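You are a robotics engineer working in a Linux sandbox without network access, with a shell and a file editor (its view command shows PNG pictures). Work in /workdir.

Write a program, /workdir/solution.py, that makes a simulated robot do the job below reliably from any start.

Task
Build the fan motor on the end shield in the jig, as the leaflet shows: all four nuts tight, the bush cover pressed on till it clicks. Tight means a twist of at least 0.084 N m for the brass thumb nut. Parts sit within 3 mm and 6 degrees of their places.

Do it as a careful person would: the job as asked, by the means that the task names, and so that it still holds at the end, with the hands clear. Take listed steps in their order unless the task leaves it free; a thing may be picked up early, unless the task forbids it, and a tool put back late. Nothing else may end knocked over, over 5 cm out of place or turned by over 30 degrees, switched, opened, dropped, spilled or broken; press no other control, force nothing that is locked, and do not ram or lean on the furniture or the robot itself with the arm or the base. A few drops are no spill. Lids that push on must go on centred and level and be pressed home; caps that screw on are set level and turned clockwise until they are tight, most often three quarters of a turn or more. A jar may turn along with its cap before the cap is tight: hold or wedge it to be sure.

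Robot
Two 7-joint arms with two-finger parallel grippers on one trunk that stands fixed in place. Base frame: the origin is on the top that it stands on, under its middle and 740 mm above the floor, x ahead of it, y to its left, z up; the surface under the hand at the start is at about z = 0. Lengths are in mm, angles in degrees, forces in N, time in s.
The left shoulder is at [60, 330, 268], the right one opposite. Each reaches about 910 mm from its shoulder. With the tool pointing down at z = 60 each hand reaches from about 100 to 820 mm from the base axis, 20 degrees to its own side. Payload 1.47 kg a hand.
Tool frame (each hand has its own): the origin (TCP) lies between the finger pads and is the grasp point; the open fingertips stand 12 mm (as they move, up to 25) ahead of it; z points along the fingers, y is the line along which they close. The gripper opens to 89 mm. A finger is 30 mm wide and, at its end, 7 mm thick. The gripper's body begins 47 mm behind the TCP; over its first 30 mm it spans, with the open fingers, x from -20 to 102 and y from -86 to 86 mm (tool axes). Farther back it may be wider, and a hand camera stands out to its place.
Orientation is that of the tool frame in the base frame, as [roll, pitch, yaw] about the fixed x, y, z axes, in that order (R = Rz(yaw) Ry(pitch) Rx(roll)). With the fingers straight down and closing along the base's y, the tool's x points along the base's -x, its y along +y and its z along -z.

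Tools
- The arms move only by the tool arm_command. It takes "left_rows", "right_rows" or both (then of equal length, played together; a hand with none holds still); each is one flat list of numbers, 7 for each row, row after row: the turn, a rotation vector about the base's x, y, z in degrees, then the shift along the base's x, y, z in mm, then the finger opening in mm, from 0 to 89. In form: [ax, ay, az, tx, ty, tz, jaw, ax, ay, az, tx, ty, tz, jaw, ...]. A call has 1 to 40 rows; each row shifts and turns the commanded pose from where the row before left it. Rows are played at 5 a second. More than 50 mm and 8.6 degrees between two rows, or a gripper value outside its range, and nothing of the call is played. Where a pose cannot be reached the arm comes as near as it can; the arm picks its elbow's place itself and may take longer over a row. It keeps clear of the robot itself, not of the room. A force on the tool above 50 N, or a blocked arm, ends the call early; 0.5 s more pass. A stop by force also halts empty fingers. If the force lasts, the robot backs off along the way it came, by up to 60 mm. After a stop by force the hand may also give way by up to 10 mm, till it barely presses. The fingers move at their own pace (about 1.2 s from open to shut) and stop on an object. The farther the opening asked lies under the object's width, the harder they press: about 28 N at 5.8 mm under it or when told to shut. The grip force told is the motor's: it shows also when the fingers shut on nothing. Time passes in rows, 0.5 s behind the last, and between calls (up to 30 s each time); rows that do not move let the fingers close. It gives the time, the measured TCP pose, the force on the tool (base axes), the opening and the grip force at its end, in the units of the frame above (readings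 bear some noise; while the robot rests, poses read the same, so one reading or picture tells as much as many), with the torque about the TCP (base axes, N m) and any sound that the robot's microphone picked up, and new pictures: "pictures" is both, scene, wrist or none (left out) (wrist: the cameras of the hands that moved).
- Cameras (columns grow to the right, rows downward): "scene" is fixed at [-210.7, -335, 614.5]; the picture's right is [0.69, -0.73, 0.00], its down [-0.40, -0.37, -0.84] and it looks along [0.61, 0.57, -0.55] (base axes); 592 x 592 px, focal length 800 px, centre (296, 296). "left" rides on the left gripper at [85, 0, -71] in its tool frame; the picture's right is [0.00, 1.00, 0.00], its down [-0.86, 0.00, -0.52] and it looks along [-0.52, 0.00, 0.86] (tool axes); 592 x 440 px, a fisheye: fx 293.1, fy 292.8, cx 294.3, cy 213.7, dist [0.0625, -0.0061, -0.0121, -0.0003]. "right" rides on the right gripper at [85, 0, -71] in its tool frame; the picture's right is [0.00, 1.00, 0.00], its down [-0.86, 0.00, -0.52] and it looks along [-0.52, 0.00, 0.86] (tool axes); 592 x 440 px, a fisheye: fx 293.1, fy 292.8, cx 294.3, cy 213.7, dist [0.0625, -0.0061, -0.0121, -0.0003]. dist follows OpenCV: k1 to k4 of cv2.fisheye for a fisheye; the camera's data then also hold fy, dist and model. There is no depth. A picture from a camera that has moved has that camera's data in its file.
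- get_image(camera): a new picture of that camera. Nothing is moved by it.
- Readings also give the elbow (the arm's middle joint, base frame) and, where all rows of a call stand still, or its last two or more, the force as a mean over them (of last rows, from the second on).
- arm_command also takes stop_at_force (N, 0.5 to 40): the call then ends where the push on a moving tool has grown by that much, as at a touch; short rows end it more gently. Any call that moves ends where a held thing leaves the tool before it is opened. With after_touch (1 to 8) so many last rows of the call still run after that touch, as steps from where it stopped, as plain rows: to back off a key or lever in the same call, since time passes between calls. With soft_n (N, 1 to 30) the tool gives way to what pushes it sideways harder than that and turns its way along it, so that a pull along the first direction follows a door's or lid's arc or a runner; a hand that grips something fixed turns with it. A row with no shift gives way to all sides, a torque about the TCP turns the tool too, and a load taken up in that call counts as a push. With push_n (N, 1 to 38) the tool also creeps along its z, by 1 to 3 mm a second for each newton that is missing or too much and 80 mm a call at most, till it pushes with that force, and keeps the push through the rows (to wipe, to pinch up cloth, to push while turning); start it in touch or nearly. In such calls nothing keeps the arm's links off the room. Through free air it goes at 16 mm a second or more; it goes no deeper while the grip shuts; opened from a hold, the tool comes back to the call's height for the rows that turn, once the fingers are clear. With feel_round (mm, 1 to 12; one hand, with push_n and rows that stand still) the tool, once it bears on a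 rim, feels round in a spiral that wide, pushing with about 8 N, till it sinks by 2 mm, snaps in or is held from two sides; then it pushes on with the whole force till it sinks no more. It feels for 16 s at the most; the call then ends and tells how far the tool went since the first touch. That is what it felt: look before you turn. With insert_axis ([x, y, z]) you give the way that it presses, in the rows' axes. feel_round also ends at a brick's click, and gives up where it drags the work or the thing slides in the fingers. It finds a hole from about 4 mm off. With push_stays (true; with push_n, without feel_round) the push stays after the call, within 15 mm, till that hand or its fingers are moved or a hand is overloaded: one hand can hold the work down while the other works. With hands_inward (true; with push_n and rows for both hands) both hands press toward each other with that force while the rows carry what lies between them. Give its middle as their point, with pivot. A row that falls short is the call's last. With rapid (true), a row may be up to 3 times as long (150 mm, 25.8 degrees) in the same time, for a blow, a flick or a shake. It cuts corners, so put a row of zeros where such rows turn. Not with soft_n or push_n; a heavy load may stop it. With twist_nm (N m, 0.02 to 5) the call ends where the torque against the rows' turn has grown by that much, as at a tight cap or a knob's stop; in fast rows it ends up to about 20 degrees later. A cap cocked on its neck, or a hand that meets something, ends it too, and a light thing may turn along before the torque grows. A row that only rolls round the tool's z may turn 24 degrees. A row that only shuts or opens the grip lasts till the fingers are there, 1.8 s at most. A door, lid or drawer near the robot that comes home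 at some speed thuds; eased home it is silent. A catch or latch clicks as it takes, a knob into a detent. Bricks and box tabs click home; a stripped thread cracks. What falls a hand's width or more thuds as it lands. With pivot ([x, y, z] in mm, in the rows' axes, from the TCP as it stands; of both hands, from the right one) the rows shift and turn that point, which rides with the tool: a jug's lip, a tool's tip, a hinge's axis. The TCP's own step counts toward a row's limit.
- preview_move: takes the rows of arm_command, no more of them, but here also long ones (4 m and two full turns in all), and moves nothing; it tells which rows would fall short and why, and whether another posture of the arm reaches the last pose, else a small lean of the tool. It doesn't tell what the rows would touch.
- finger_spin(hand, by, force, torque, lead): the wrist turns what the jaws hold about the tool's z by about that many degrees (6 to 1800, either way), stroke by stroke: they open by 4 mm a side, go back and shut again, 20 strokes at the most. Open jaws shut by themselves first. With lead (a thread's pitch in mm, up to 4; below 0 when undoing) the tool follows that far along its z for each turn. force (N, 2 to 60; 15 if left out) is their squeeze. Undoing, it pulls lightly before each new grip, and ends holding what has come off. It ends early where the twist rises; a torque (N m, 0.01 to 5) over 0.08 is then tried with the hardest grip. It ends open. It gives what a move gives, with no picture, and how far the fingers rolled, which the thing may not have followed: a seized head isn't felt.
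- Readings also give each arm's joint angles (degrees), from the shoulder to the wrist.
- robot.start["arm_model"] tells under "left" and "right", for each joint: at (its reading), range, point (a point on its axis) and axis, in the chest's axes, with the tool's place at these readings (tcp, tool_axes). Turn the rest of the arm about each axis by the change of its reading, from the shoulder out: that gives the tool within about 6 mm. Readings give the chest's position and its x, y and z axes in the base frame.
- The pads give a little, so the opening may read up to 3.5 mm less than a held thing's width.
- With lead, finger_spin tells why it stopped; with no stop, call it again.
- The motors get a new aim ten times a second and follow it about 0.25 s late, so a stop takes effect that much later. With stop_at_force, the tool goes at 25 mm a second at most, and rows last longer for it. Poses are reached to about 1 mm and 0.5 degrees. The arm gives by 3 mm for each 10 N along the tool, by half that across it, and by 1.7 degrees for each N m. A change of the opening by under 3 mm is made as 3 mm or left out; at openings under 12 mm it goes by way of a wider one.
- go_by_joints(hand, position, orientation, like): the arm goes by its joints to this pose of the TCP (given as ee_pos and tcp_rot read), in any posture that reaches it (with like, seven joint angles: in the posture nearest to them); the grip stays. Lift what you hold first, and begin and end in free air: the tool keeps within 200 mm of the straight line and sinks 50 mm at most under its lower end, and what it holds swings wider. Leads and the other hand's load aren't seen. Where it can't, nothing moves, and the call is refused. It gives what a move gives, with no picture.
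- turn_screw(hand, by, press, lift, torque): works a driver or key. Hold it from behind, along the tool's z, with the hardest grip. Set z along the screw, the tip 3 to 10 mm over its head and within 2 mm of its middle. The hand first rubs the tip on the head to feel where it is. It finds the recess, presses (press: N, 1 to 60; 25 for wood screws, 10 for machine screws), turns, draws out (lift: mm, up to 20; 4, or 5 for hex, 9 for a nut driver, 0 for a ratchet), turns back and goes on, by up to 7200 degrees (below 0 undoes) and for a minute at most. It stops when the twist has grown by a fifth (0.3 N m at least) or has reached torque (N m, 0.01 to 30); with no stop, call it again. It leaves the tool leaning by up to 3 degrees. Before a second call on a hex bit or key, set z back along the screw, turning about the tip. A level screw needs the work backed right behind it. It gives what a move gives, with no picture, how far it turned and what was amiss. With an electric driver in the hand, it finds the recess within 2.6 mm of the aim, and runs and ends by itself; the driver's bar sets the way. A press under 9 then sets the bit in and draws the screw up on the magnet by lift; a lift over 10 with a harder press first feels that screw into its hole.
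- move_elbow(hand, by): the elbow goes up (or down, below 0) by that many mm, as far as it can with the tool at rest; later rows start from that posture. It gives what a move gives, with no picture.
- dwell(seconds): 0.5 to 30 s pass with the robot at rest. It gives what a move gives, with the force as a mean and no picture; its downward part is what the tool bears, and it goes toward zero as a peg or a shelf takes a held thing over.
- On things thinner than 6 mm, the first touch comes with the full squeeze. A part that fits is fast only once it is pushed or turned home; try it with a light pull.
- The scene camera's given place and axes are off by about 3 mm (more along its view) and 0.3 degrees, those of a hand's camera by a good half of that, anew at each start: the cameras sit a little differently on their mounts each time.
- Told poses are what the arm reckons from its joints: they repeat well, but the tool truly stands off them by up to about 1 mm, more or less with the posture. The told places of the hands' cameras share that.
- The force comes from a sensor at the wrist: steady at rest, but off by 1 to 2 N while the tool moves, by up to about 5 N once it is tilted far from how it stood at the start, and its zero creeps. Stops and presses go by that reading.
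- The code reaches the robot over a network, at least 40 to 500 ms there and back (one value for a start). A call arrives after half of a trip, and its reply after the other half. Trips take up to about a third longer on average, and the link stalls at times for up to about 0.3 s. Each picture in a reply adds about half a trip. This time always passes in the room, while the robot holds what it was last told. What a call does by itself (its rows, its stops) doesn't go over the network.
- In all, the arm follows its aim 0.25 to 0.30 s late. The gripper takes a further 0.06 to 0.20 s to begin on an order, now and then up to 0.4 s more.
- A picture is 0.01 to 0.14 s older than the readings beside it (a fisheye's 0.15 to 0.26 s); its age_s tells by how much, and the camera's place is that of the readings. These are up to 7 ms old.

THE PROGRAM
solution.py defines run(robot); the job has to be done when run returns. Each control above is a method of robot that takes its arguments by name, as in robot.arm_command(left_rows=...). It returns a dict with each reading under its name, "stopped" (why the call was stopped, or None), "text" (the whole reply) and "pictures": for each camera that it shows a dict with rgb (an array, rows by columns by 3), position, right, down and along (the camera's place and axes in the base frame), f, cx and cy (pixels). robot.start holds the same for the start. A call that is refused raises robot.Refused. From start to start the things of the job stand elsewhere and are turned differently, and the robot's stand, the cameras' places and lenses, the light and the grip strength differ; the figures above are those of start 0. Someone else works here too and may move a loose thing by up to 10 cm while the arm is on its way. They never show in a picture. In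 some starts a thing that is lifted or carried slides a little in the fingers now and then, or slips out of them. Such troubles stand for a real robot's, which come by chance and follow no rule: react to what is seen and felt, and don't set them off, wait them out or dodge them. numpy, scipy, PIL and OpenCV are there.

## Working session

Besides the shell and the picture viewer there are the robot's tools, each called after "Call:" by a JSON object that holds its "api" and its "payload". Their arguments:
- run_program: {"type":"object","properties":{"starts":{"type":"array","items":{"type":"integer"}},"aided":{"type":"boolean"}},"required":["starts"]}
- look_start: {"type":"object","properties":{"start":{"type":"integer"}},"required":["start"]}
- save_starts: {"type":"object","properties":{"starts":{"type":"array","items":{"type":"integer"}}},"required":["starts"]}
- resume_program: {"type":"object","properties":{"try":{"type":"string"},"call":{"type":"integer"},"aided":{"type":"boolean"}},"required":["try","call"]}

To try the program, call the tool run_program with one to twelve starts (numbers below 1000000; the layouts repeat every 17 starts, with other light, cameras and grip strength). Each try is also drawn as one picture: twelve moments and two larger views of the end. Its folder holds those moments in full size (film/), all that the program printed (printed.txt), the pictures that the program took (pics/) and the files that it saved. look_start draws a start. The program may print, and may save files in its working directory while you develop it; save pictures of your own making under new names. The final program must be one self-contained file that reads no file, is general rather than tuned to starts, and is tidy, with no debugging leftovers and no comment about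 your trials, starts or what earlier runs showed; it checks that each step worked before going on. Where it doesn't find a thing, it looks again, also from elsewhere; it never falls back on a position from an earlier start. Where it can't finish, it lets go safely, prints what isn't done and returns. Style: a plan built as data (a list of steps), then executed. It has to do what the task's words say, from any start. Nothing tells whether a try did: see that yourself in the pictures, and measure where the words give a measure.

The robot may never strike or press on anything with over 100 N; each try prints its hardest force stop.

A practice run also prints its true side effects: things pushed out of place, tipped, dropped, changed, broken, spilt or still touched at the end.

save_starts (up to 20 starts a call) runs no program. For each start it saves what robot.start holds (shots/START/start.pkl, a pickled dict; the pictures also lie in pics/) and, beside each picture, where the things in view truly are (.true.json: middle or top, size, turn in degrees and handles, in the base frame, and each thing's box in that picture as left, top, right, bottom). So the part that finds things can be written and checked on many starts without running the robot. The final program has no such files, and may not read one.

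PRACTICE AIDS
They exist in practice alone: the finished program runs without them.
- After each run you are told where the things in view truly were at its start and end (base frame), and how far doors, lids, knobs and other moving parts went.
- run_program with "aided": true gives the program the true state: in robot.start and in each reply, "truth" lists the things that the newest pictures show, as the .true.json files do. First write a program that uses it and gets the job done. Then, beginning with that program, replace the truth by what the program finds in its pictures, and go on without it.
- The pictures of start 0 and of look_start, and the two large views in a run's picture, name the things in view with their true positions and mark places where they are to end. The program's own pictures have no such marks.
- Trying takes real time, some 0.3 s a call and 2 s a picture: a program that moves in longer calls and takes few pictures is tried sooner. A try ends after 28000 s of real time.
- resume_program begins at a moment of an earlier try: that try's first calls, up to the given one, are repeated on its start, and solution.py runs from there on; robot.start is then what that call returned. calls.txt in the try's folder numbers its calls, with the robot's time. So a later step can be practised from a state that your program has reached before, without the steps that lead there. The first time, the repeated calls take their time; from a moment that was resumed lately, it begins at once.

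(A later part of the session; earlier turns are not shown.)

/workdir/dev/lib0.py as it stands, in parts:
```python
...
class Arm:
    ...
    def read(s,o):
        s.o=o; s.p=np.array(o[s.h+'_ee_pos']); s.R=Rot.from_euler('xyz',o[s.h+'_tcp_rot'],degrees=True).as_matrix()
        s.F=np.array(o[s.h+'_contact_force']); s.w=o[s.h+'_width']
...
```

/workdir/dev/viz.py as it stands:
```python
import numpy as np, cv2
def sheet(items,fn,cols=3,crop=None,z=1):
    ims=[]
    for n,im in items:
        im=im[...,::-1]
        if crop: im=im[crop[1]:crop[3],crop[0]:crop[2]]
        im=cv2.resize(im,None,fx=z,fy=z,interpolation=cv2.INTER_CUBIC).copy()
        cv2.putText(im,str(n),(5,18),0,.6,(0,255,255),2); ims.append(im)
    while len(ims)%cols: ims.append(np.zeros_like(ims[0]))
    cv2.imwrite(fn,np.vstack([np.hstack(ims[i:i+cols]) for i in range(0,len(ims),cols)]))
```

View /workdir/dev/a.png

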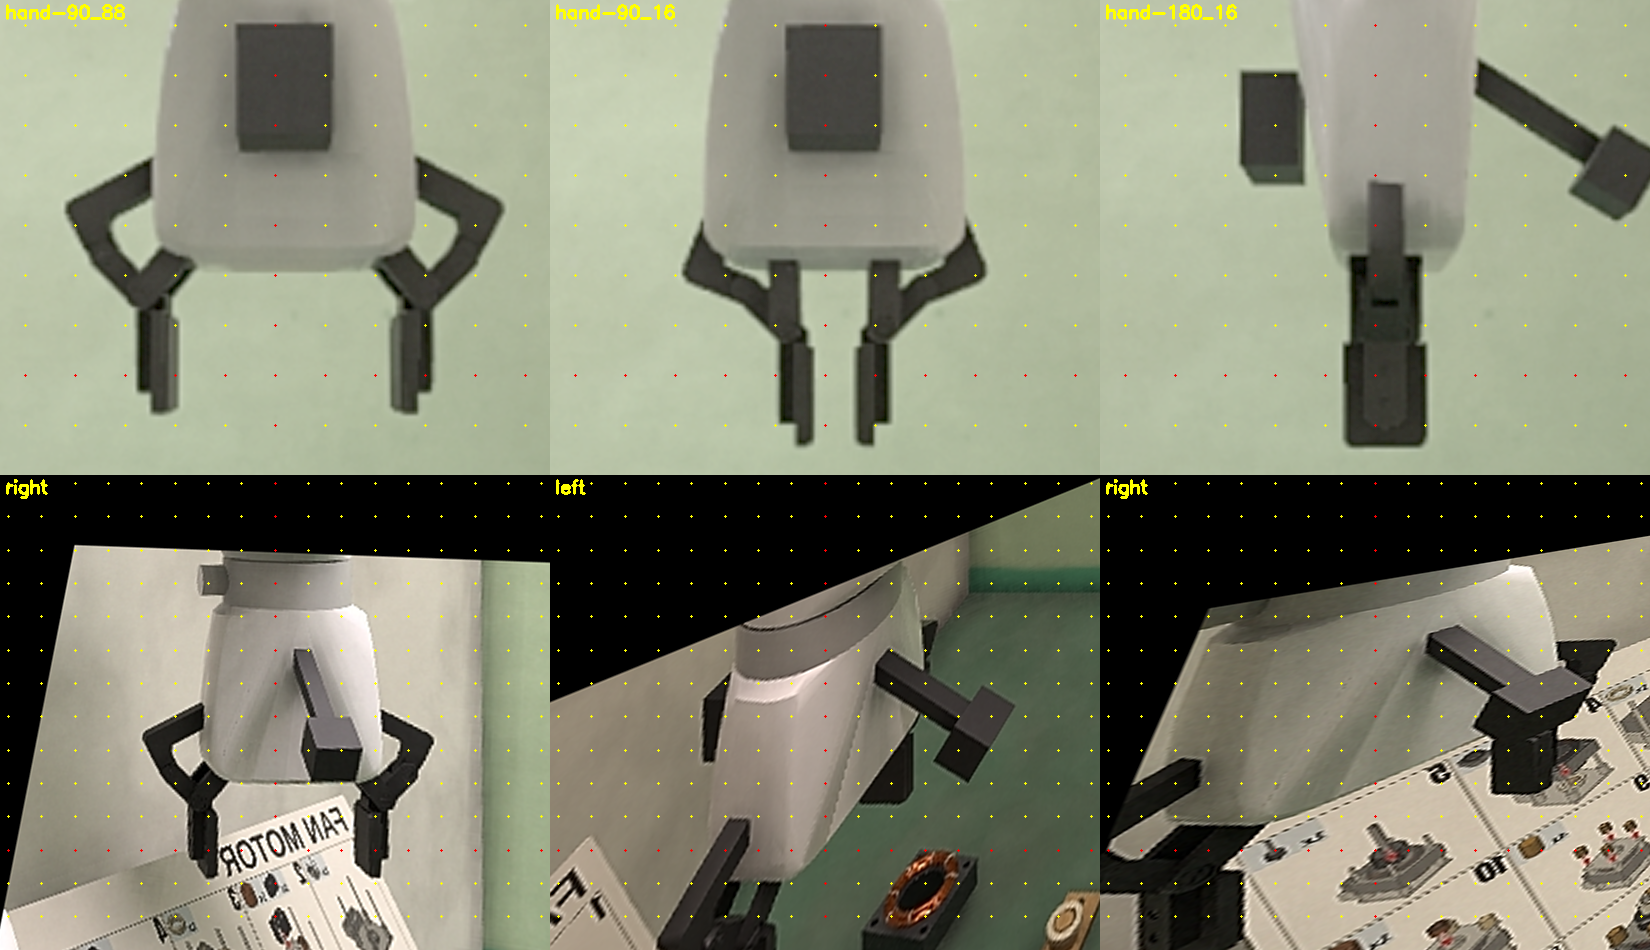

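```bash
cd /workdir; cat > dev/vis0.py <<'E'
import numpy as np, cv2, pickle
from scipy.spatial.transform import Rotation
def unit(v):
    v=np.asarray(v,float); return v/np.linalg.norm(v,axis=-1,keepdims=True)
def frame(shift=(0,0,0),turn=(0,0,0)):
    T=np.eye(4); T[:3,:3]=Rotation.from_rotvec(turn,degrees=True).as_matrix(); T[:3,3]=shift; return T
def apply(T,P): return np.asarray(P,float)@T[:3,:3].T+T[:3,3]
inv=np.linalg.inv
class View:
    def __init__(s,pic):
        s.rgb=pic['rgb']; s.f=np.array([pic['f'],pic.get('fy',pic['f'])]); s.c=np.array([pic['cx'],pic['cy']]); s.k=pic.get('dist')
        s.told=np.eye(4); s.told[:3,:3]=Rotation.from_matrix(np.array([pic['right'],pic['down'],pic['along']]).T).as_matrix(); s.told[:3,3]=pic['position']
        s.pose=s.told
        im=cv2.GaussianBlur(s.rgb.astype(np.float32),(0,0),0.7)
        s.gx=cv2.Sobel(im,-1,1,0,scale=1/8); s.gy=cv2.Sobel(im,-1,0,1,scale=1/8)
    def pix(s,q):
        r=np.hypot(q[...,0],q[...,1]); th=np.arctan2(r,q[...,2]); k=s.k; t2=th*th
        g=th*(1+t2*(k[0]+t2*(k[1]+t2*(k[2]+t2*k[3]))))/np.maximum(r,1e-9)
        return s.c+s.f*q[...,:2]*g[...,None]
    def project(s,P): return s.pix(apply(inv(s.pose),P))
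def sample(im,uv):
    uv=uv.astype(np.float32); return cv2.remap(im,uv[...,0],uv[...,1],cv2.INTER_CUBIC)
def circle(x,y,r,z,n):
    a=(np.arange(n)+.5)*2*np.pi/n; c,s=np.cos(a),np.sin(a)
    return np.c_[x+r*c,y+r*s,np.full(n,z)],np.c_[-s,c,0*a]
def line(a,b,n):
    a=np.array(a,float);b=np.array(b,float); t=(np.arange(n)+1)[:,None]/(n+1)
    return a+t*(b-a),np.tile(unit(b-a),(n,1))
def rect(x0,x1,y0,y1,z,n):
    c=[(x0,y0,z),(x1,y0,z),(x1,y1,z),(x0,y1,z)]
    return [line(c[i],c[(i+1)%4],n) for i in range(4)]
def outline(shape,eye):
    out=[]
    for kind,n,*d in shape:
        if kind=='cyl':
            x,y,r,z0,z1=d; out+=[circle(x,y,r,z0,n),circle(x,y,r,z1,n)]
            e=eye[:2]-[x,y]; a=np.arctan2(e[1],e[0]); h=np.arccos(min(1,r/np.hypot(*e)))
            for b in (a+h,a-h):
                p=(x+r*np.cos(b),y+r*np.sin(b)); out.append(line((*p,z0),(*p,z1),n//3 if r>5 else n*2))
        elif kind=='box':
            x0,x1,y0,y1,z0,z1=d; out+=rect(x0,x1,y0,y1,z0,n)+rect(x0,x1,y0,y1,z1,n)
            out+=[line((x,y,z0),(x,y,z1),n//3) for x in (x0,x1) for y in (y0,y1)]
        elif kind=='ring': out.append(circle(*d,n))
        elif kind=='rect': out+=rect(*d,n)
        elif kind=='line': out.append(line(d[:3],d[3:],n))
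    return np.vstack([o[0] for o in out]),np.vstack([o[1] for o in out])
def hidden(shape,P,eye,grow=-0.15):
    D=eye-P; D=np.where(abs(D)<1e-6,1e-6,D); hit=np.zeros(len(P),bool)
    for kind,n,*d in shape:
        if kind in('box','sbox'):
            lo=(np.array(d[0::2])-grow-P)/D; hi=(np.array(d[1::2])+grow-P)/D
            t0=np.minimum(lo,hi).max(1); t1=np.maximum(lo,hi).min(1)
        elif kind in('cyl','scyl'):
            x,y,r,z0,z1=d; q=P[:,:2]-[x,y]; a=(D[:,:2]**2).sum(1); b=(q*D[:,:2]).sum(1)/a
            s=b*b-((q*q).sum(1)-(r+grow)**2)/a; root=np.sqrt(np.maximum(s,0))
            lo=(z0-grow-P[:,2])/D[:,2]; hi=(z1+grow-P[:,2])/D[:,2]
            t0=np.maximum(-b-root,np.minimum(lo,hi)); t1=np.minimum(-b+root,np.maximum(lo,hi))
        else: continue
        hit|=(t1>t0)&(t1>0)&(t0<1)
    return hit
def find_edges(v,uv,nrm,reach):
    s=np.arange(-reach,reach+.01,.5); G=uv[:,None]+s[None,:,None]*nrm[:,None]
    gx,gy=sample(v.gx,G),sample(v.gy,G); nx,ny=nrm[:,0,None,None],nrm[:,1,None,None]
    g=np.linalg.norm(gx*nx+gy*ny,axis=-1); t=np.linalg.norm(gy*nx-gx*ny,axis=-1)
    peak=(g[:,1:-1]>=g[:,:-2])&(g[:,1:-1]>=g[:,2:])&(g[:,1:-1]>1.5*t[:,1:-1])
    sc=peak*g[:,1:-1]*np.exp(-.5*(s[1:-1]/(reach*.6))**2); k=sc.argmax(1)+1; i=np.arange(len(k))
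    a,b,c=g[i,k-1],g[i,k],g[i,k+1]; off=s[k]+.25*(a-c)/np.minimum(a-2*b+c,-1e-6)
    return off,np.where(sc.max(1)>0,b,0)
def fingers(w):
    tip=12+np.sqrt(55**2-(w/2-9)**2)-42.04
    return [('sbox',0,-16.5,16.5,w/2-1,w/2+15,tip-70,tip+1.5),('sbox',0,-16.5,16.5,-w/2-15,-w/2+1,tip-70,tip+1.5),('sbox',0,-25,25,-90,90,-150,-25)]
def fit(views,build,x0,sig,reaches=(6,4,3,2,2),dbg=None):
    """build(x,i)-> shape, part pose, camera pose"""
    x=np.array(x0,float); sig=np.array(sig,float)
    for reach in reaches:
        data=[]
        for i,v in enumerate(views):
            sh,T,C=build(x,i); M=inv(C)@T; eye=inv(M)[:3,3]; P,Tg=outline(sh,eye)
            ok=~hidden(sh,P,eye)
            if hasattr(v,'tool') and not getattr(v,'nofing',0):
                K=inv(v.tool)@T; ok&=~hidden(fingers(v.w),apply(K,P),apply(K,eye))
            uv=v.pix(apply(M,P)); t=unit(v.pix(apply(M,P+.1*Tg))-uv); n=np.c_[-t[:,1],t[:,0]]
            ok&=(uv>6).all(1)&(uv<[586,434]).all(1)
            off,g=find_edges(v,uv[ok],n[ok],reach)
            data.append((ok,uv[ok]+off[:,None]*n[ok],n[ok],g**2/(g**2+36)))
        def res(x):
            r=[]
            for i,v in enumerate(views):
                sh,T,C=build(x,i); M=inv(C)@T; P,_=outline(sh,inv(M)[:3,3]); ok,e,n,w=data[i]
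                r.append(((v.pix(apply(M,P[ok]))-e)*n).sum(1))
            return np.concatenate(r)
        w0=np.concatenate([d[3] for d in data]); r0=res(x)
        J=np.array([(res(x+.01*e)-r0)/.01 for e in np.eye(len(x))]).T; dx=np.zeros(len(x))
        for _ in range(8):
            r=r0+J@dx; w=w0/(1+(r/(reach*.2))**2)**2/.3**2
            H=J.T@(w[:,None]*J)+np.diag(sig**-2.); dx-=np.linalg.solve(H,J.T@(w*r)+(x+dx-x0)/sig**2)
        x=x+dx
    r=r0+J@dx
    if dbg is not None:
        for i,v in enumerate(views):
            sh,T,C=build(x,i); M=inv(C)@T; P,_=outline(sh,inv(M)[:3,3]); ok,e,n,w=data[i]
            dbg.append((v,v.pix(apply(M,P[ok])),e,w))
    return x,np.sqrt(np.diag(inv(H))),np.sum(w0*(abs(r)<.7))/len(r),np.median(abs(r[w0>.5]))
def load(fn):
    P=pickle.load(open(fn,'rb')); V={}
    for n,c in P.items():
        v=View(c); v.w=c['w']; v.tool=np.eye(4); v.tool[:3,:3]=c['R']; v.tool[:3,3]=c['tcp']; V[n]=v
    return V
def draw(dbg,z=4,size=None):
    ims=[]
    for v,uv,e,w in dbg:
        lo=np.floor(uv.min(0)-8).astype(int); hi=np.ceil(uv.max(0)+8).astype(int); c=(lo+hi)/2; h=max(hi-lo)/2; k=size/(2*h)
        A=np.array([[k,0,-k*(c[0]-h)],[0,k,-k*(c[1]-h)]]); im=cv2.warpAffine(v.rgb,A,(size,size),flags=cv2.INTER_CUBIC)
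        im=(255*(im/255.)**.7).astype(np.uint8)
        for p,q,ww in zip(uv,e,w):
            good=ww>.3 and np.linalg.norm(p-q)<.7
            cv2.circle(im,tuple(np.round((A@[*p,1])*16).astype(int)),16,(0,255,255) if good else (255,0,255),-1,cv2.LINE_AA,4)
        ims.append(('',im))
    return ims
E
cat > dev/m1.py <<'E'
import sys; sys.path.insert(0,'dev')
from vis0 import *
from viz import sheet
np.set_printoptions(precision=2,suppress=True,linewidth=200)
V=load('runs/005_start0/P.pkl')
names=[n for n in V if n[0]=='j' or n in('ta','tb','tc','td')]
views=[V[n] for n in names]
for v in views[:3]: print((inv(v.tool)@v.told).round(4)[:3].tolist())
D=dict(wx0=-55,wx1=75,wy=70,wz=18,red=42,rz=26,ri=30,st=23,pr=5,pz=39,sr=2,so=11.5,si=8.7,sz=26,px0=35.5,px1=57,py=21.3,pkz=33,ix0=38,ix1=54.5,iy=19,scr=3.5,sx0=-46,sx1=66,sy=61,hole=5,plz=21,ox=0,oy=0,oa=0)
K=list(D)
def shape(d):
    s=[('box',40,d['wx0'],d['wx1'],-d['wy'],d['wy'],0,d['wz']),('rect',30,-d['red'],d['red'],-d['red'],d['red'],d['rz']),('sbox',0,-d['red'],d['red'],-d['red'],d['red'],0,21)]
    s+=[('ring',12,x,y,d['scr'],d['wz']+.5) for x in (d['sx0'],d['sx1']) for y in (-d['sy'],d['sy'])]
    ox,oy=d['ox'],d['oy']
    for a in(-1,1):
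        for b in (-1,1):
            s+=[('scyl',12,ox+a*d['st'],oy+b*d['st'],d['pr'],21,d['pz']),('ring',16,ox+a*d['st'],oy+b*d['st'],d['pr'],d['pz']),('cyl',6,ox+a*d['st'],oy+b*d['st'],d['sr'],d['pz'],92)]
    s+=[('ring',30,ox,oy,d['so'],d['sz']),('ring',30,ox,oy,d['si'],d['sz']),('sbox',0,d['px0'],d['px1'],-d['py'],d['py'],18,d['pkz']),('rect',14,ox+d['px0'],ox+d['px1'],oy-d['py'],oy+d['py'],d['pkz']),('rect',14,ox+d['ix0'],ox+d['ix1'],oy-d['iy'],oy+d['iy'],d['pkz'])]
    return s
n=len(views)
def build(x,i):
    d=dict(zip(K,x[10:10+len(K)]))
    return shape(d),frame(x[:3],(0,0,x[3])),views[i].told@frame(x[4:7],x[7:10])@frame(x[-6*n:][6*i:6*i+3],x[-6*n:][6*i+3:6*i+6])
x0=[300,264.3,0,0]+[0]*6+list(D.values())+[0]*6*n
sig=[5,5,.3,3]+[3]*3+[.4]*3+[1]*len(K)+[.15,.15,.15,.03,.03,.03]*n
dbg=[]
x,sd,q,med=fit(views,build,x0,sig,(5,3,2,2,1.5),dbg)
print(x[:10],sd[:10],q,med); print({k:round(float(v),2) for k,v in zip(K,x[10:])}); print(x[-6*n:].reshape(n,6))
sheet(draw(dbg,size=800)[:2],'dev/a.png',2)
pickle.dump(x[4:10],open('dev/calL0.pkl','wb'))
E
python3 dev/m1.py
```

```text
[[-0.0007, -0.8548, -0.519, 85.7863], [1.0, -0.0008, -0.0001, -0.3502], [-0.0004, -0.519, 0.8548, -69.8992]]
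[[-0.0006, -0.856, -0.517, 84.9978], [1.0, -0.0013, 0.0011, -0.4546], [-0.0016, -0.517, 0.856, -69.8478]]
[[-0.0, -0.8566, -0.5159, 84.6181], [1.0, -0.0001, 0.0, 0.0974], [-0.0001, -0.5159, 0.8566, -69.9525]]
[299.69 264.07   0.49  -0.12  -0.63  -0.45   1.83  -0.13  -0.07   0.06] [0.06 0.06 0.2  0.06 0.11 0.13 0.26 0.02 0.03 0.05] 0.7428191108212728 0.17456380729964696
{'wx0': -54.44, 'wx1': 74.39, 'wy': 69.39, 'wz': 18.35, 'red': 41.7, 'rz': 26.11, 'ri': 30.0, 'st': 22.92, 'pr': 4.91, 'pz': 39.12, 'sr': 1.85, 'so': 10.1, 'si': 10.1, 'sz': 24.82, 'px0': 35.26, 'px1': 56.67, 'py': 21.33, 'pkz': 32.67, 'ix0': 37.75, 'ix1': 54.15, 'iy': 18.58, 'scr': 3.48, 'sx0': -44.64, 'sx1': 64.98, 'sy': 59.91, 'hole': 5.0, 'plz': 21.0, 'ox': -0.04, 'oy': -0.04, 'oa': 0.0}
[[ 0.13  0.02  0.24  0.    0.01  0.01]
 [-0.09  0.05  0.18  0.   -0.01 -0.02]
 [ 0.08  0.01 -0.04 -0.01 -0.01  0.02]
 [-0.04 -0.09 -0.02  0.02 -0.01  0.03]
 [ 0.06  0.09 -0.38  0.    0.03 -0.02]
 [-0.1  -0.03  0.02 -0.   -0.01  0.01]
 [ 0.02 -0.04  0.11  0.01  0.02 -0.01]
 [-0.06 -0.03  0.03  0.01 -0.01  0.01]
 [ 0.12 -0.12 -0.03  0.    0.02 -0.02]
 [-0.16  0.03 -0.12 -0.01 -0.02 -0.02]
 [ 0.04  0.12  0.02 -0.02  0.    0.01]]
```

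View /workdir/dev/a.png

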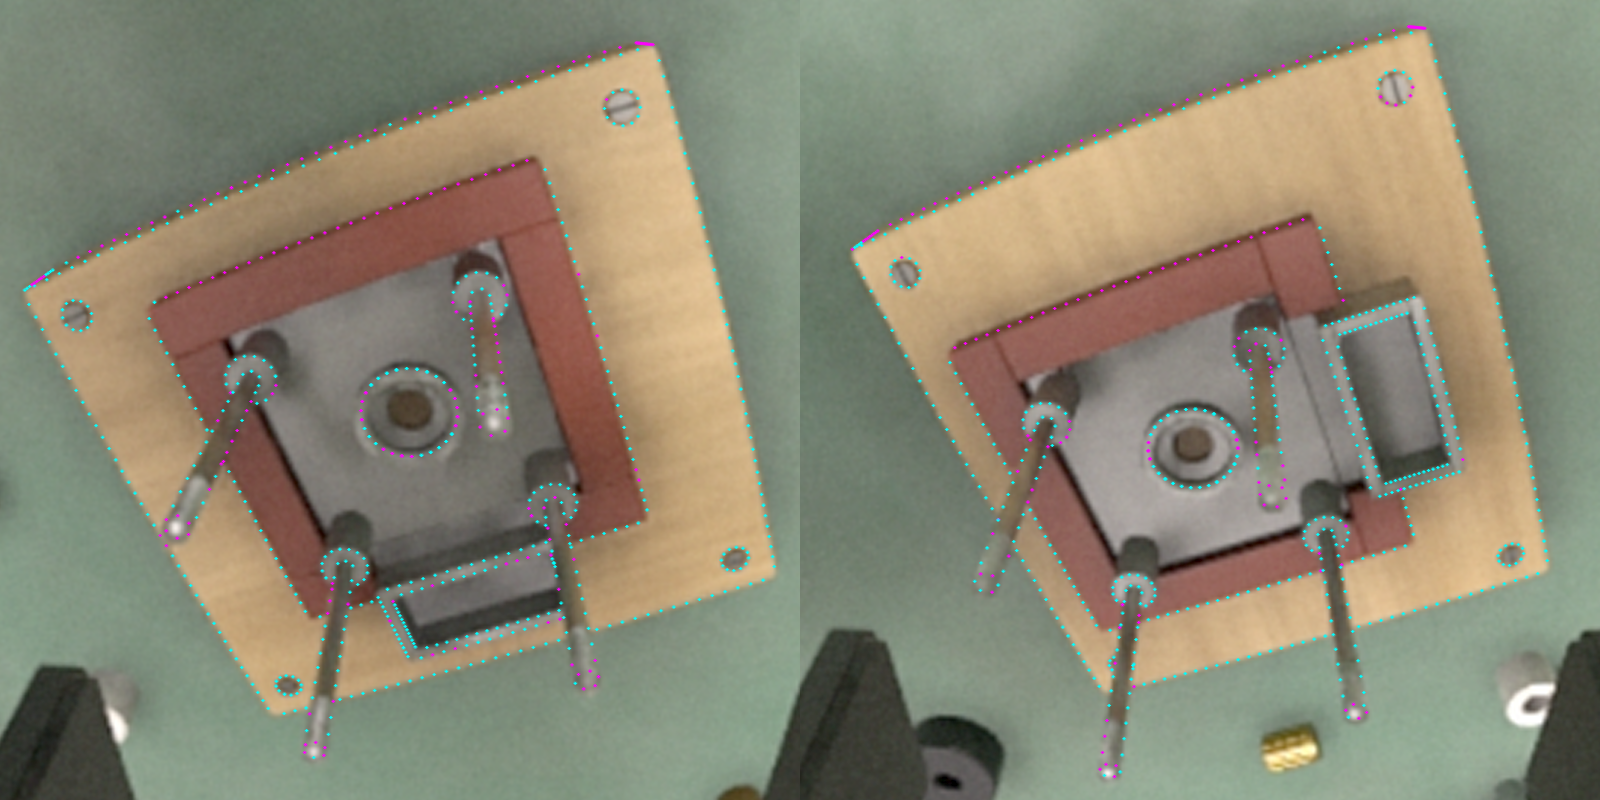

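```bash
cd /workdir; python3 - <<'E'
import sys; sys.path.insert(0,'dev')
from vis0 import *
np.set_printoptions(precision=2,suppress=True,linewidth=200)
N=np.eye(4); N[:3,:3]=Rotation.from_matrix(np.array([[0,1,0],[-.8548,0,-.519],[-.519,0,.8548]]).T).as_matrix()
def show(M): return np.r_[M[:3,3],Rotation.from_matrix(M[:3,:3]@N[:3,:3].T).as_rotvec(degrees=True)]
for i in range(0,17,2):
    s=pickle.load(open(f'shots/{i}/start.pkl','rb')); o=[]
    for h in('left','right'):
        T=np.eye(4); T[:3,:3]=Rotation.from_euler('xyz',s[h+'_tcp_rot'],degrees=True).as_matrix(); T[:3,3]=s[h+'_ee_pos']
        v=View(s['pictures'][h]); o+=[show(inv(T)@v.told),v.f,v.c]
    print(i,*o)
V=load('runs/005_start0/P.pkl')
for n,v in list(V.items())[:31]: print(n,show(inv(v.tool)@v.told),v.tool[:3,3])
E
```

```text
0 [ 85.6    0.1  -69.6    0.03  -0.01   0.02] [293.1 292.8] [294.3 213.7] [ 84.6    0.5  -70.6    0.02  -0.     0.07] [293.1 292.8] [294.3 213.7]
2 [ 84.3   -0.25 -70.     0.05   0.09   0.11] [293.1 292.8] [294.3 213.7] [ 85.72   0.05 -70.75   0.08   0.1    0.1 ] [293.1 292.8] [294.3 213.7]
4 [ 85.6    0.15 -70.    -0.05   0.11   0.05] [293.1 292.8] [294.3 213.7] [ 84.38   0.25 -70.25  -0.01   0.11   0.07] [293.1 292.8] [294.3 213.7]
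6 [ 84.58  -0.3  -69.85  -0.07   0.03  -0.04] [293.1 292.8] [294.3 213.7] [ 85.6    0.1  -70.5   -0.1    0.08  -0.02] [293.1 292.8] [294.3 213.7]
8 [ 85.5    0.3  -69.9    0.01   0.12   0.08] [293.1 292.8] [294.3 213.7] [ 84.35   0.15 -70.71  -0.02   0.11   0.08] [293.1 292.8] [294.3 213.7]
10 [ 85.12  -0.62 -69.85  -0.11   0.15   0.05] [293.1 292.8] [294.3 213.7] [ 85.4    0.2  -70.6   -0.08   0.16   0.09] [293.1 292.8] [294.3 213.7]
12 [ 85.4    0.5  -70.     0.04   0.15  -0.07] [293.1 292.8] [294.3 213.7] [ 84.4   -0.15 -70.6    0.03   0.15  -0.07] [293.1 292.8] [294.3 213.7]
14 [ 85.6   -0.3  -69.9    0.04   0.21  -0.1 ] [293.1 292.8] [294.3 213.7] [ 84.7    0.4  -70.8    0.04   0.22  -0.09] [293.1 292.8] [294.3 213.7]
16 [ 84.9    0.8  -70.2    0.03   0.13  -0.07] [293.1 292.8] [294.3 213.7] [ 84.8   -0.5  -70.6   -0.01   0.17  -0.05] [293.1 292.8] [294.3 213.7]
j-20 [ 85.79  -0.35 -69.9   -0.02   0.     0.04] [310.7 269.1 125.3]
j-110 [ 85.    -0.45 -69.85  -0.09   0.13   0.03] [309.7 268.6 125.6]
j-200 [ 84.62   0.1  -69.95  -0.     0.21   0.  ] [309.6 269.  125.1]
j-290 [ 85.25   0.59 -70.05   0.11   0.15  -0.04] [309.6 269.  125.5]
jh-245 [ 84.52   0.59 -69.95   0.09   0.21   0.07] [309.9 268.6 190.1]
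jh-155 [ 84.41  -0.32 -70.    -0.1    0.2    0.05] [310.1 268.5 189.6]
jh-65 [ 85.41  -0.68 -69.96  -0.05   0.06  -0.01] [310.  268.4 189.7]
ta [ 84.77  -0.68 -69.8   -0.09   0.12  -0.04] [310.3 269.4 160.6]
tb [ 85.4   -0.73 -70.02  -0.03   0.08   0.06] [310.2 268.5 159.6]
tc [ 84.52   0.09 -69.65  -0.02   0.17   0.03] [310.1 268.6 160.4]
td [ 84.6   -0.1  -69.74  -0.05   0.24  -0.08] [309.9 268.8 159.3]
cap [ 84.59  -0.49 -70.    -0.04   0.23  -0.01] [361.7 428.8  52.3]
cap2 [ 85.27  -0.43 -70.05  -0.06   0.05   0.02] [361.7 428.8  52.3]
rack1 [ 84.42   0.08 -69.85  -0.06   0.18  -0.01] [421.1 428.3  45.2]
rack2 [ 84.52  -0.02 -70.05  -0.06   0.2   -0.03] [420.1 483.9  45.4]
block [ 84.26   0.23 -69.89  -0.03   0.22   0.06] [326.2 532.5  50.5]
stator [ 84.62  -0.09 -69.85  -0.06   0.19   0.03] [295.3 610.8  62. ]
stator2 [ 84.93  -0.57 -69.9   -0.09   0.12   0.04] [294.7 610.5  61.5]
bush [ 84.8   -0.53 -69.8   -0.09   0.07  -0.03] [481.2 312.   32.4]
spacer [ 85.15  -0.43 -70.3   -0.07   0.13  -0.03] [471.8 205.   32.1]
collar [ 85.21   0.51 -69.65   0.11   0.19   0.06] [364.6 139.7  35.6]
shield [ 84.31  -0.04 -69.75  -0.03   0.22  -0.  ] [355.6  47.5  48.7]
shield2 [ 85.19   0.63 -70.05   0.12   0.14   0.03] [355.6  47.7  48.1]
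nutA [ 85.41   0.48 -70.65  -0.06   0.06  -0.03] [434.3 -58.8  31.6]
nutB [ 85.52   0.28 -70.65  -0.11   0.16   0.02] [435.2 -56.7  32.4]
nutC [ 85.45   0.75 -70.55  -0.1    0.1   -0.02] [229.8 -35.3  32.1]
nutD [ 85.5   -0.26 -70.6   -0.04   0.21   0.06] [230.9 -34.9  32.1]
nutE [ 85.45  -0.31 -70.85  -0.03   0.24  -0.  ] [285.9 139.3  32.2]
cover [ 85.7   -0.25 -70.8   -0.01   0.24  -0.02] [174.6 168.9  36.3]
rot1 [ 85.6   -0.34 -70.5    0.     0.23   0.  ] [179.2 199.8 160.1]
rot2 [ 85.5   -0.34 -70.5    0.     0.24   0.  ] [179.3 199.8 160.1]
```

```bash
cd /workdir; cat > dev/m2.py <<'E'
import sys; sys.path.insert(0,'dev')
from vis0 import *
from viz import sheet
np.set_printoptions(precision=2,suppress=True,linewidth=200)
exec(open('dev/m1.py').read().split("n=len(views)")[0].split("V=load")[0])
V=load('runs/005_start0/P.pkl')
names=[n for n in V if n[0]=='j' or n in('ta','tb','tc','td')]
views=[V[n] for n in names]; n=len(views)
J=[('rect',40,-54.4,74.4,-69.4,69.4,18),('sbox',0,-55,75,-70,70,0,17.5),('rect',30,-41.7,41.7,-41.7,41.7,25.8),('sbox',0,-41.5,41.5,-41.5,41.5,0,21)]
J+=[('ring',12,x,y,3.5,18.3) for x in (-45,65) for y in (-60,60)]
for a in(-23,23):
    for b in(-23,23): J+=[('scyl',12,a,b,5,21,38.8),('ring',16,a,b,4.9,38.8),('scyl',6,a,b,2.5,39,94)]
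J+=[('sbox',0,35.3,56.7,-21.3,21.3,18,32.3),('rect',14,35.3,56.7,-21.3,21.3,32.4),('rect',14,37.8,54.2,-18.6,18.6,32.4)]
N=frame((85,0,-70.5)); N[:3,:3]=Rotation.from_euler('y',-31.15,degrees=True).as_matrix()@np.array([[0,1,0],[-1,0,0],[0,0,1]]).T
print(N)
def cam(v,x,mode):
    if mode==0: T=v.told@inv(N)
    if mode==1: T=v.told@inv(N); T[:3,3]=v.tool[:3,3]
    if mode==2: T=v.tool
    return T@frame(x[:3])@N@frame((0,0,0),x[3:6])
for mode in range(3):
    def build(x,i): return J,frame(x[:3],(0,0,x[3])),cam(views[i],x[4:10],mode)@frame(x[-6*n:][6*i:6*i+3],x[-6*n:][6*i+3:6*i+6])
    x,sd,q,med=fit(views,build,[300,264.3,0,0]+[0]*(6+6*n),[5,5,3,3]+[3]*3+[.4]*3+[.15,.15,.15,.03,.03,.03]*n,(5,3,2,1.5))
    print(mode,x[:10],q,med,x[-6*n:].reshape(n,6).std(0))
    if mode==1: cal=x[4:10]
pickle.dump(cal,open('dev/calL0.pkl','wb'))
W=load('runs/003_start0/P.pkl'); vs=[W[k] for k in ('w88','w60','w40','w25','w13')]+[V['j-20'],V['j-110']]
for v in vs: v.nofing=1
def tip(w): return 12+np.sqrt(55**2-(w/2-9)**2)-42.04
def fb(x,i):
    w=vs[i].w/2; t=tip(vs[i].w)+x[0]; s=[]
    for g in(-1,1):
        s+=[('line',20,x[1]-3,g*(w+x[3]),t,x[2]+3,g*(w+x[3]),t),('line',20,x[2],g*(w+x[3]),t-3,x[2],g*(w+x[3]),t-33),('line',4,x[1],g*(w+2),t+x[5],x[1],g*(w+6),t+x[5]),('line',8,x[1],g*(w+x[4]),t-3,x[1],g*(w+x[4]),t-12)]
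    return s,np.eye(4),frame(cal[:3]+[0,x[6],0])@N@frame((0,0,0),cal[3:])
dbg=[]
print(fit(vs,fb,[0,15,-15,0,7,0,0],[2]*7,(5,3,2,1.5),dbg))
sheet(draw([dbg[0],dbg[3]],size=800),'dev/a.png',2)
E
python3 dev/m2.py
```

```text
[[  0.    -0.86  -0.52  85.  ]
 [  1.     0.     0.     0.  ]
 [  0.    -0.52   0.86 -70.5 ]
 [  0.     0.     0.     1.  ]]
0 [299.64 264.04   1.16  -0.13  -0.55  -0.62   1.46  -0.13  -0.07   0.06] 0.844709849345736 0.14626807869313185 [0.07 0.07 0.14 0.01 0.01 0.01]
1 [300.18 264.04   1.47  -0.06  -0.43  -0.76   1.83  -0.14  -0.04  -0.  ] 0.8436625795257169 0.1438344093041744 [0.04 0.08 0.11 0.01 0.01 0.01]
2 [300.01 264.1    1.41   0.01  -0.53  -0.91   1.8   -0.1    0.01  -0.05] 0.8440249130967084 0.1434002611003463 [0.04 0.06 0.12 0.01 0.01 0.02]
(array([ -0.97,  15.61, -14.89,   0.15,   7.02,  -1.21,  -0.  ]), array([0.04, 0.06, 0.05, 0.02, 0.03, 0.09, 0.01]), np.float64(0.9405132657728371), np.float64(0.1069554130859402))
```

View /workdir/dev/a.png

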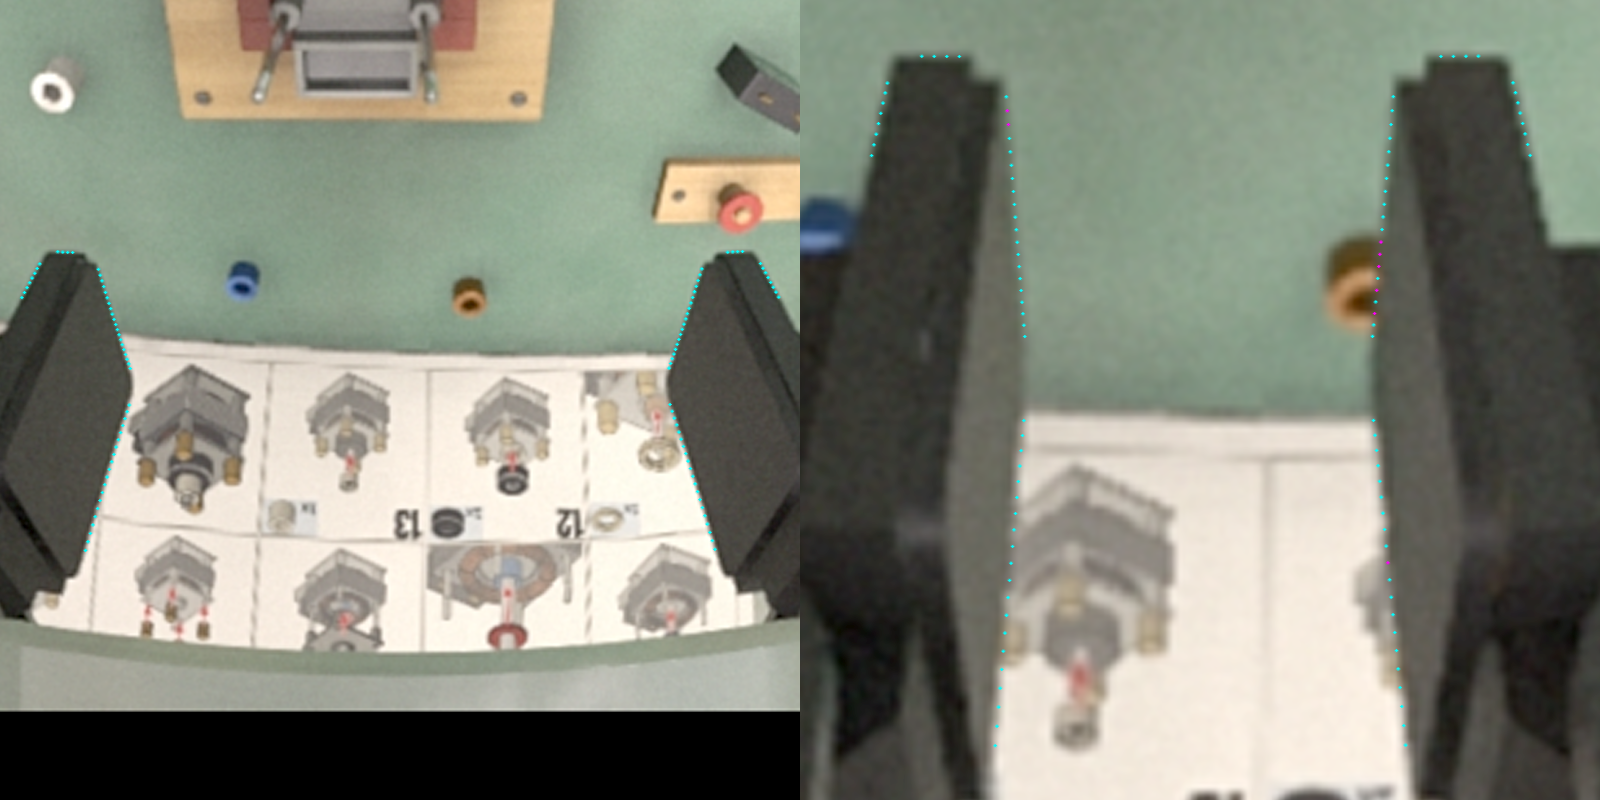

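```bash
cd /workdir; cat > dev/m3.py <<'E'
import sys; sys.path.insert(0,'dev')
from vis0 import *
from viz import sheet
np.set_printoptions(precision=2,suppress=True,linewidth=200)
N=frame((85,0,-70.5)); N[:3,:3]=Rotation.from_euler('y',-31.15,degrees=True).as_matrix()@np.array([[0,1,0],[-1,0,0],[0,0,1]]).T
cal=np.array([-.55,-.62,2.4,-.13,-.07,.06])
V=load('runs/005_start0/P.pkl'); W=load('runs/003_start0/P.pkl')
for v in W.values(): v.tool=v.told@inv(N)
def cam(v): return v.told@inv(N)@frame(cal[:3])@N@frame((0,0,0),cal[3:])
ALL=[]
def go(name,vs,pos,yaw,D,shape,sg={}):
    K=list(D)
    def build(x,i): return shape(**dict(zip(K,x[3:]))),frame((x[0],x[1],0.2),(0,0,x[2])),cam(vs[i])
    dbg=[]
    x,sd,q,med=fit(vs,build,[*pos,yaw,*D.values()],[2,2,2]+[sg.get(k,.7) for k in K],(4,3,2,1.5,1.5),dbg)
    print(name,x[:3],{k:round(float(v),2) for k,v in zip(K,x[3:])},round(q,2),round(med,2)); ALL.extend(draw(dbg[:1],size=440))
tube=lambda r,ri,z0,z1:[('cyl',36,0,0,r,z0,z1),('ring',30,0,0,ri,z1)]
go('bush',[W['bush'],V['bush']],(481,313),0,dict(r=8,ri=4.8,z0=0,z1=13),tube,dict(z0=.01))
go('spacer',[W['spacer'],V['spacer']],(472,206),0,dict(r=7.5,ri=4.8,z0=0,z1=12),tube,dict(z0=.01))
go('collar',[W['collar'],V['collar']],(365,139),0,dict(r=9,ri=4.8,z0=0,z1=16),tube,dict(z0=.01))
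go('washer',[W['rack1'],V['rack1']],(420,429),0,dict(r=10.5,ri=4.8,z0=20,z1=23),tube,dict(z0=.01))
go('felt',[W['rack2'],V['rack2']],(420,484),0,dict(r=13.5,ri=8.8,z0=20,z1=26),tube,dict(z0=.01))
go('cap',[W['cap'],V['cap'],V['cap2']],(362,429),-116,dict(a=18,b=7.5,h=28),lambda a,b,h:[('box',18,-a,a,-b,b,0,h)])
go('stator',[W['stator'],V['stator'],V['stator2']],(295,611),-144,dict(a=29,z0=8,z1=33,s=23,r=2.8,ro=25,ri=16.5,zt=39),lambda a,z0,z1,s,r,ro,ri,zt:[('box',24,-a,a,-a,a,z0,z1),('scyl',0,0,0,25,33,39.5),('ring',40,0,0,ro,zt-2),('ring',30,0,0,ri,zt-1)]+[('ring',14,i*s,j*s,r,z1) for i in(-1,1) for j in (-1,1)],dict(z0=2,z1=2))
go('shield',[W['shield'],V['shield'],V['shield2']],(356,47),53,dict(a=29,z0=18,z1=21,s=23,r=2.8,ro=11.3,ri=8.7,zt=25,rl=5),lambda a,z0,z1,s,r,ro,ri,zt,rl:[('box',24,-a,a,-a,a,z0,z1),('cyl',40,0,0,ro,z1,zt),('ring',30,0,0,ri,zt)]+[('ring',14,i*s,j*s,r,z1) for i in(-1,1) for j in (-1,1)]+[('cyl',14,i*s,j*s,rl,0,z0) for i in(-1,1) for j in (-1,1)])
go('block',[W['block'],V['block']],(325,534),0,dict(a=22,h=14,r=4.8),lambda a,h,r:[('box',24,-a,a,-a,a,0,h),('ring',20,0,0,r,h)],dict(a=2,h=2))
go('rack',[W['rack1'],V['rack1'],W['rack2'],V['rack2']],(420,484),0,dict(a=15,b=85,h=8),lambda a,b,h:[('box',40,-a,a,-b,b,0,h)],dict(a=2,h=2,b=2))
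cal=np.zeros(6)
go('cover',[V['cover'],W['cover']],(174,169),0,dict(r=17,ri=4.8,z0=0,z1=16.5),tube,dict(z0=.01))
sheet(ALL,'dev/a.png',4)
E
python3 dev/m3.py
```

```text
bush [480.59 313.12   0.  ] {'r': 7.3, 'ri': 5.05, 'z0': -0.0, 'z1': 12.03} 0.42 0.27
spacer [471.99 205.72   0.  ] {'r': 7.53, 'ri': 4.22, 'z0': -0.0, 'z1': 10.43} 0.61 0.33
collar [364.34 139.02   0.  ] {'r': 9.0, 'ri': 4.72, 'z0': -0.0, 'z1': 14.39} 0.63 0.29
washer [419.51 429.04  -0.  ] {'r': 10.31, 'ri': 4.7, 'z0': 20.0, 'z1': 21.68} 0.61 0.29
felt [419.56 483.93   0.  ] {'r': 13.57, 'ri': 8.55, 'z0': 20.0, 'z1': 24.14} 0.65 0.27
cap [ 361.45  428.74 -116.41] {'a': 18.24, 'b': 7.04, 'h': 25.9} 0.37 0.32
stator [ 294.27  611.12 -144.1 ] {'a': 28.88, 'z0': 7.64, 'z1': 31.11, 's': 22.94, 'r': 2.65, 'ro': 24.9, 'ri': 16.5, 'zt': 40.05} 0.68 0.2Traceback (most recent call last):
  File "/workdir/dev/m3.py", line 25, in <module>
    go('shield',[W['shield'],V['shield'],V['shield2']],(356,47),53,dict(a=29,z0=18,z1=21,s=23,r=2.8,ro=11.3,ri=8.7,zt=25,rl=5),lambda a,z0,z1,s,r,ro,ri,zt,rl:[('box',24,-a,a,-a,a,z0,z1),('cyl',40,0,0,ro,z1,zt),('ring',30,0,0,ri,zt)]+[('ring',14,i*s,j*s,r,z1) for i in(-1,1) for j in (-1,1)]+[('cyl',14,i*s,j*s,rl,0,z0) for i in(-1,1) for j in (-1,1)])
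    ~~^^^^^^^^^^^^^^^^^^^^^^^^^^^^^^^^^^^^^^^^^^^^^^^^^^^^^^^^^^^^^^^^^^^^^^^^^^^^^^^^^^^^^^^^^^^^^^^^^^^^^^^^^^^^^^^^^^^^^^^^^^^^^^^^^^^^^^^^^^^^^^^^^^^^^^^^^^^^^^^^^^^^^^^^^^^^^^^^^^^^^^^^^^^^^^^^^^^^^^^^^^^^^^^^^^^^^^^^^^^^^^^^^^^^^^^^^^^^^^^^^^^^^^^^^^^^^^^^^^^^^^^^^^^^^^^^^^^^^^^^^^^^^^^^^^^^^^^^^^^^^^^^^^^^^^^^^^^^^^^^^^^^^^^^^^^^^^^^^^^^^^^^^
  File "/workdir/dev/m3.py", line 15, in go
    x,sd,q,med=fit(vs,build,[*pos,yaw,*D.values()],[2,2,2]+[sg.get(k,.7) for k in K],(4,3,2,1.5,1.5),dbg)
               ~~~^^^^^^^^^^^^^^^^^^^^^^^^^^^^^^^^^^^^^^^^^^^^^^^^^^^^^^^^^^^^^^^^^^^^^^^^^^^^^^^^^^^^^^^
  File "/workdir/dev/vis0.py", line 93, in fit
    J=np.array([(res(x+.01*e)-r0)/.01 for e in np.eye(len(x))]).T; dx=np.zeros(len(x))
                 ~~~^^^^^^^^^
  File "/workdir/dev/vis0.py", line 90, in res
    r.append(((v.pix(apply(M,P[ok]))-e)*n).sum(1))
                             ~^^^^
IndexError: boolean index did not match indexed array along axis 0; size of axis is 560 but size of corresponding boolean axis is 752
```

View /workdir/dev/a.png

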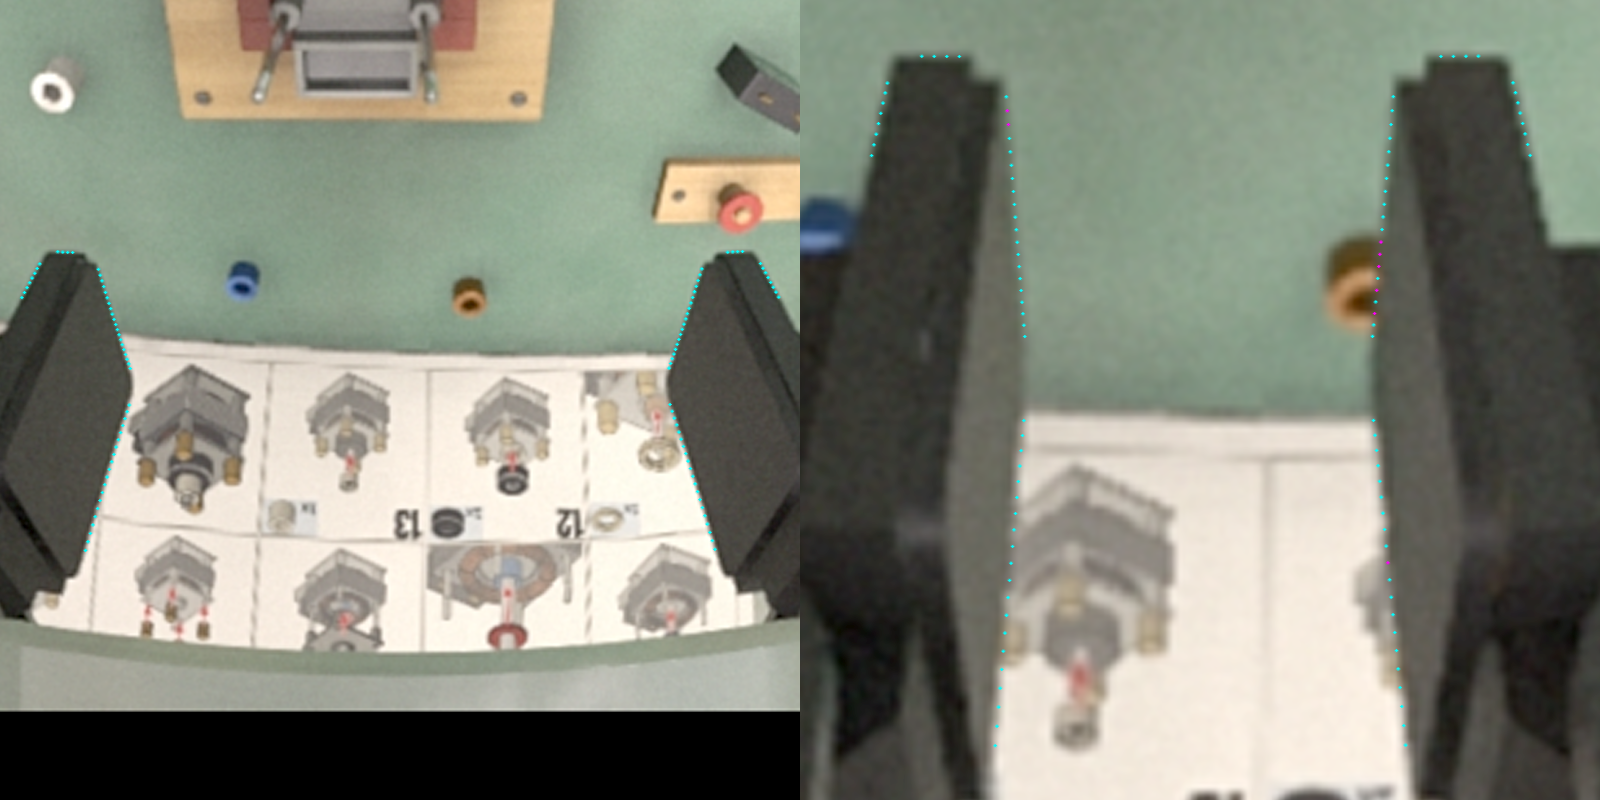

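```bash
cd /workdir; sed -i 's|n//3 if r>5 else n\*2|n//3 if r>3 else n*2|' dev/vis0.py; python3 - <<'E'
s=open('dev/m3.py').read()
s=s.replace("shape(**dict(zip(K,x[3:]))),frame((x[0],x[1],0.2),(0,0,x[2])),cam(vs[i])","shape(**dict(zip(K,x[7:]))),frame((x[0],x[1],x[3]),(0,0,x[2])),(frame(x[4:7]) if any(vs[i] is w for w in W.values()) else np.eye(4))@cam(vs[i])")
s=s.replace("[*pos,yaw,*D.values()],[2,2,2]+","[*pos,yaw,0,0,0,0,*D.values()],[2,2,2,1.5,.3,.3,1]+").replace("x[:3],{k:round(float(v),2) for k,v in zip(K,x[3:])}","x[:7],{k:round(float(v),2) for k,v in zip(K,x[7:])}")
s=s.replace("dict(z0=.01)","dict(z0=.01,z1=.2)").replace("h=28)","h=27)")
open('dev/m3.py','w').write(s)
E
python3 dev/m3.py 2>&1 | cut -c1-250
```

```text
bush [480.54 313.19   0.    -1.14   0.07   0.05  -0.25] {'r': 7.35, 'ri': 5.05, 'z0': -0.0, 'z1': 13.23} 0.57 0.27
spacer [472.11 205.75   0.    -1.17  -0.04   0.06   0.19] {'r': 7.52, 'ri': 4.3, 'z0': 0.0, 'z1': 11.85} 0.55 0.34
collar [364.35 139.36   0.    -1.53   0.15   0.09  -0.7 ] {'r': 8.93, 'ri': 4.72, 'z0': 0.0, 'z1': 15.78} 0.67 0.19
washer [419.53 429.12   0.    -0.81   0.01   0.13   0.01] {'r': 10.37, 'ri': 4.69, 'z0': 20.0, 'z1': 22.69} 0.69 0.2
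felt [419.33 483.94  -0.    -1.41   0.05   0.02  -0.54] {'r': 12.98, 'ri': 9.06, 'z0': 20.0, 'z1': 26.16} 0.55 0.21
cap [ 361.85  428.88 -116.38   -0.03    0.03    0.56    0.2 ] {'a': 17.83, 'b': 7.26, 'h': 25.5} 0.57 0.15
stator [ 294.33  611.16 -144.1     0.73    0.15    0.15   -0.11] {'a': 28.85, 'z0': 7.17, 'z1': 30.64, 's': 22.91, 'r': 2.65, 'ro': 25.75, 'ri': 16.5, 'zt': 39.55} 0.66 0.2
shield [356.07  47.54  52.98  -0.49   0.83   0.08  -0.54] {'a': 28.78, 'z0': 19.39, 'z1': 19.4, 's': 22.88, 'r': 2.8, 'ro': 11.42, 'ri': 9.09, 'zt': 24.54, 'rl': 5.16} 0.68 0.17
block [324.65 534.43  -2.02  -0.14   0.01  -0.03  -0.02] {'a': 21.97, 'h': 13.6, 'r': 4.42} 0.05 0.05
rack [419.2  484.29  -0.14  -1.27  -0.     0.3   -0.85] {'a': 15.76, 'b': 87.82, 'h': 7.51} 0.59 0.17
cover [176.33 169.87  -0.    -0.94  -0.17   0.12   1.57] {'r': 16.88, 'ri': 5.43, 'z0': -0.0, 'z1': 16.5} 0.45 0.35
```

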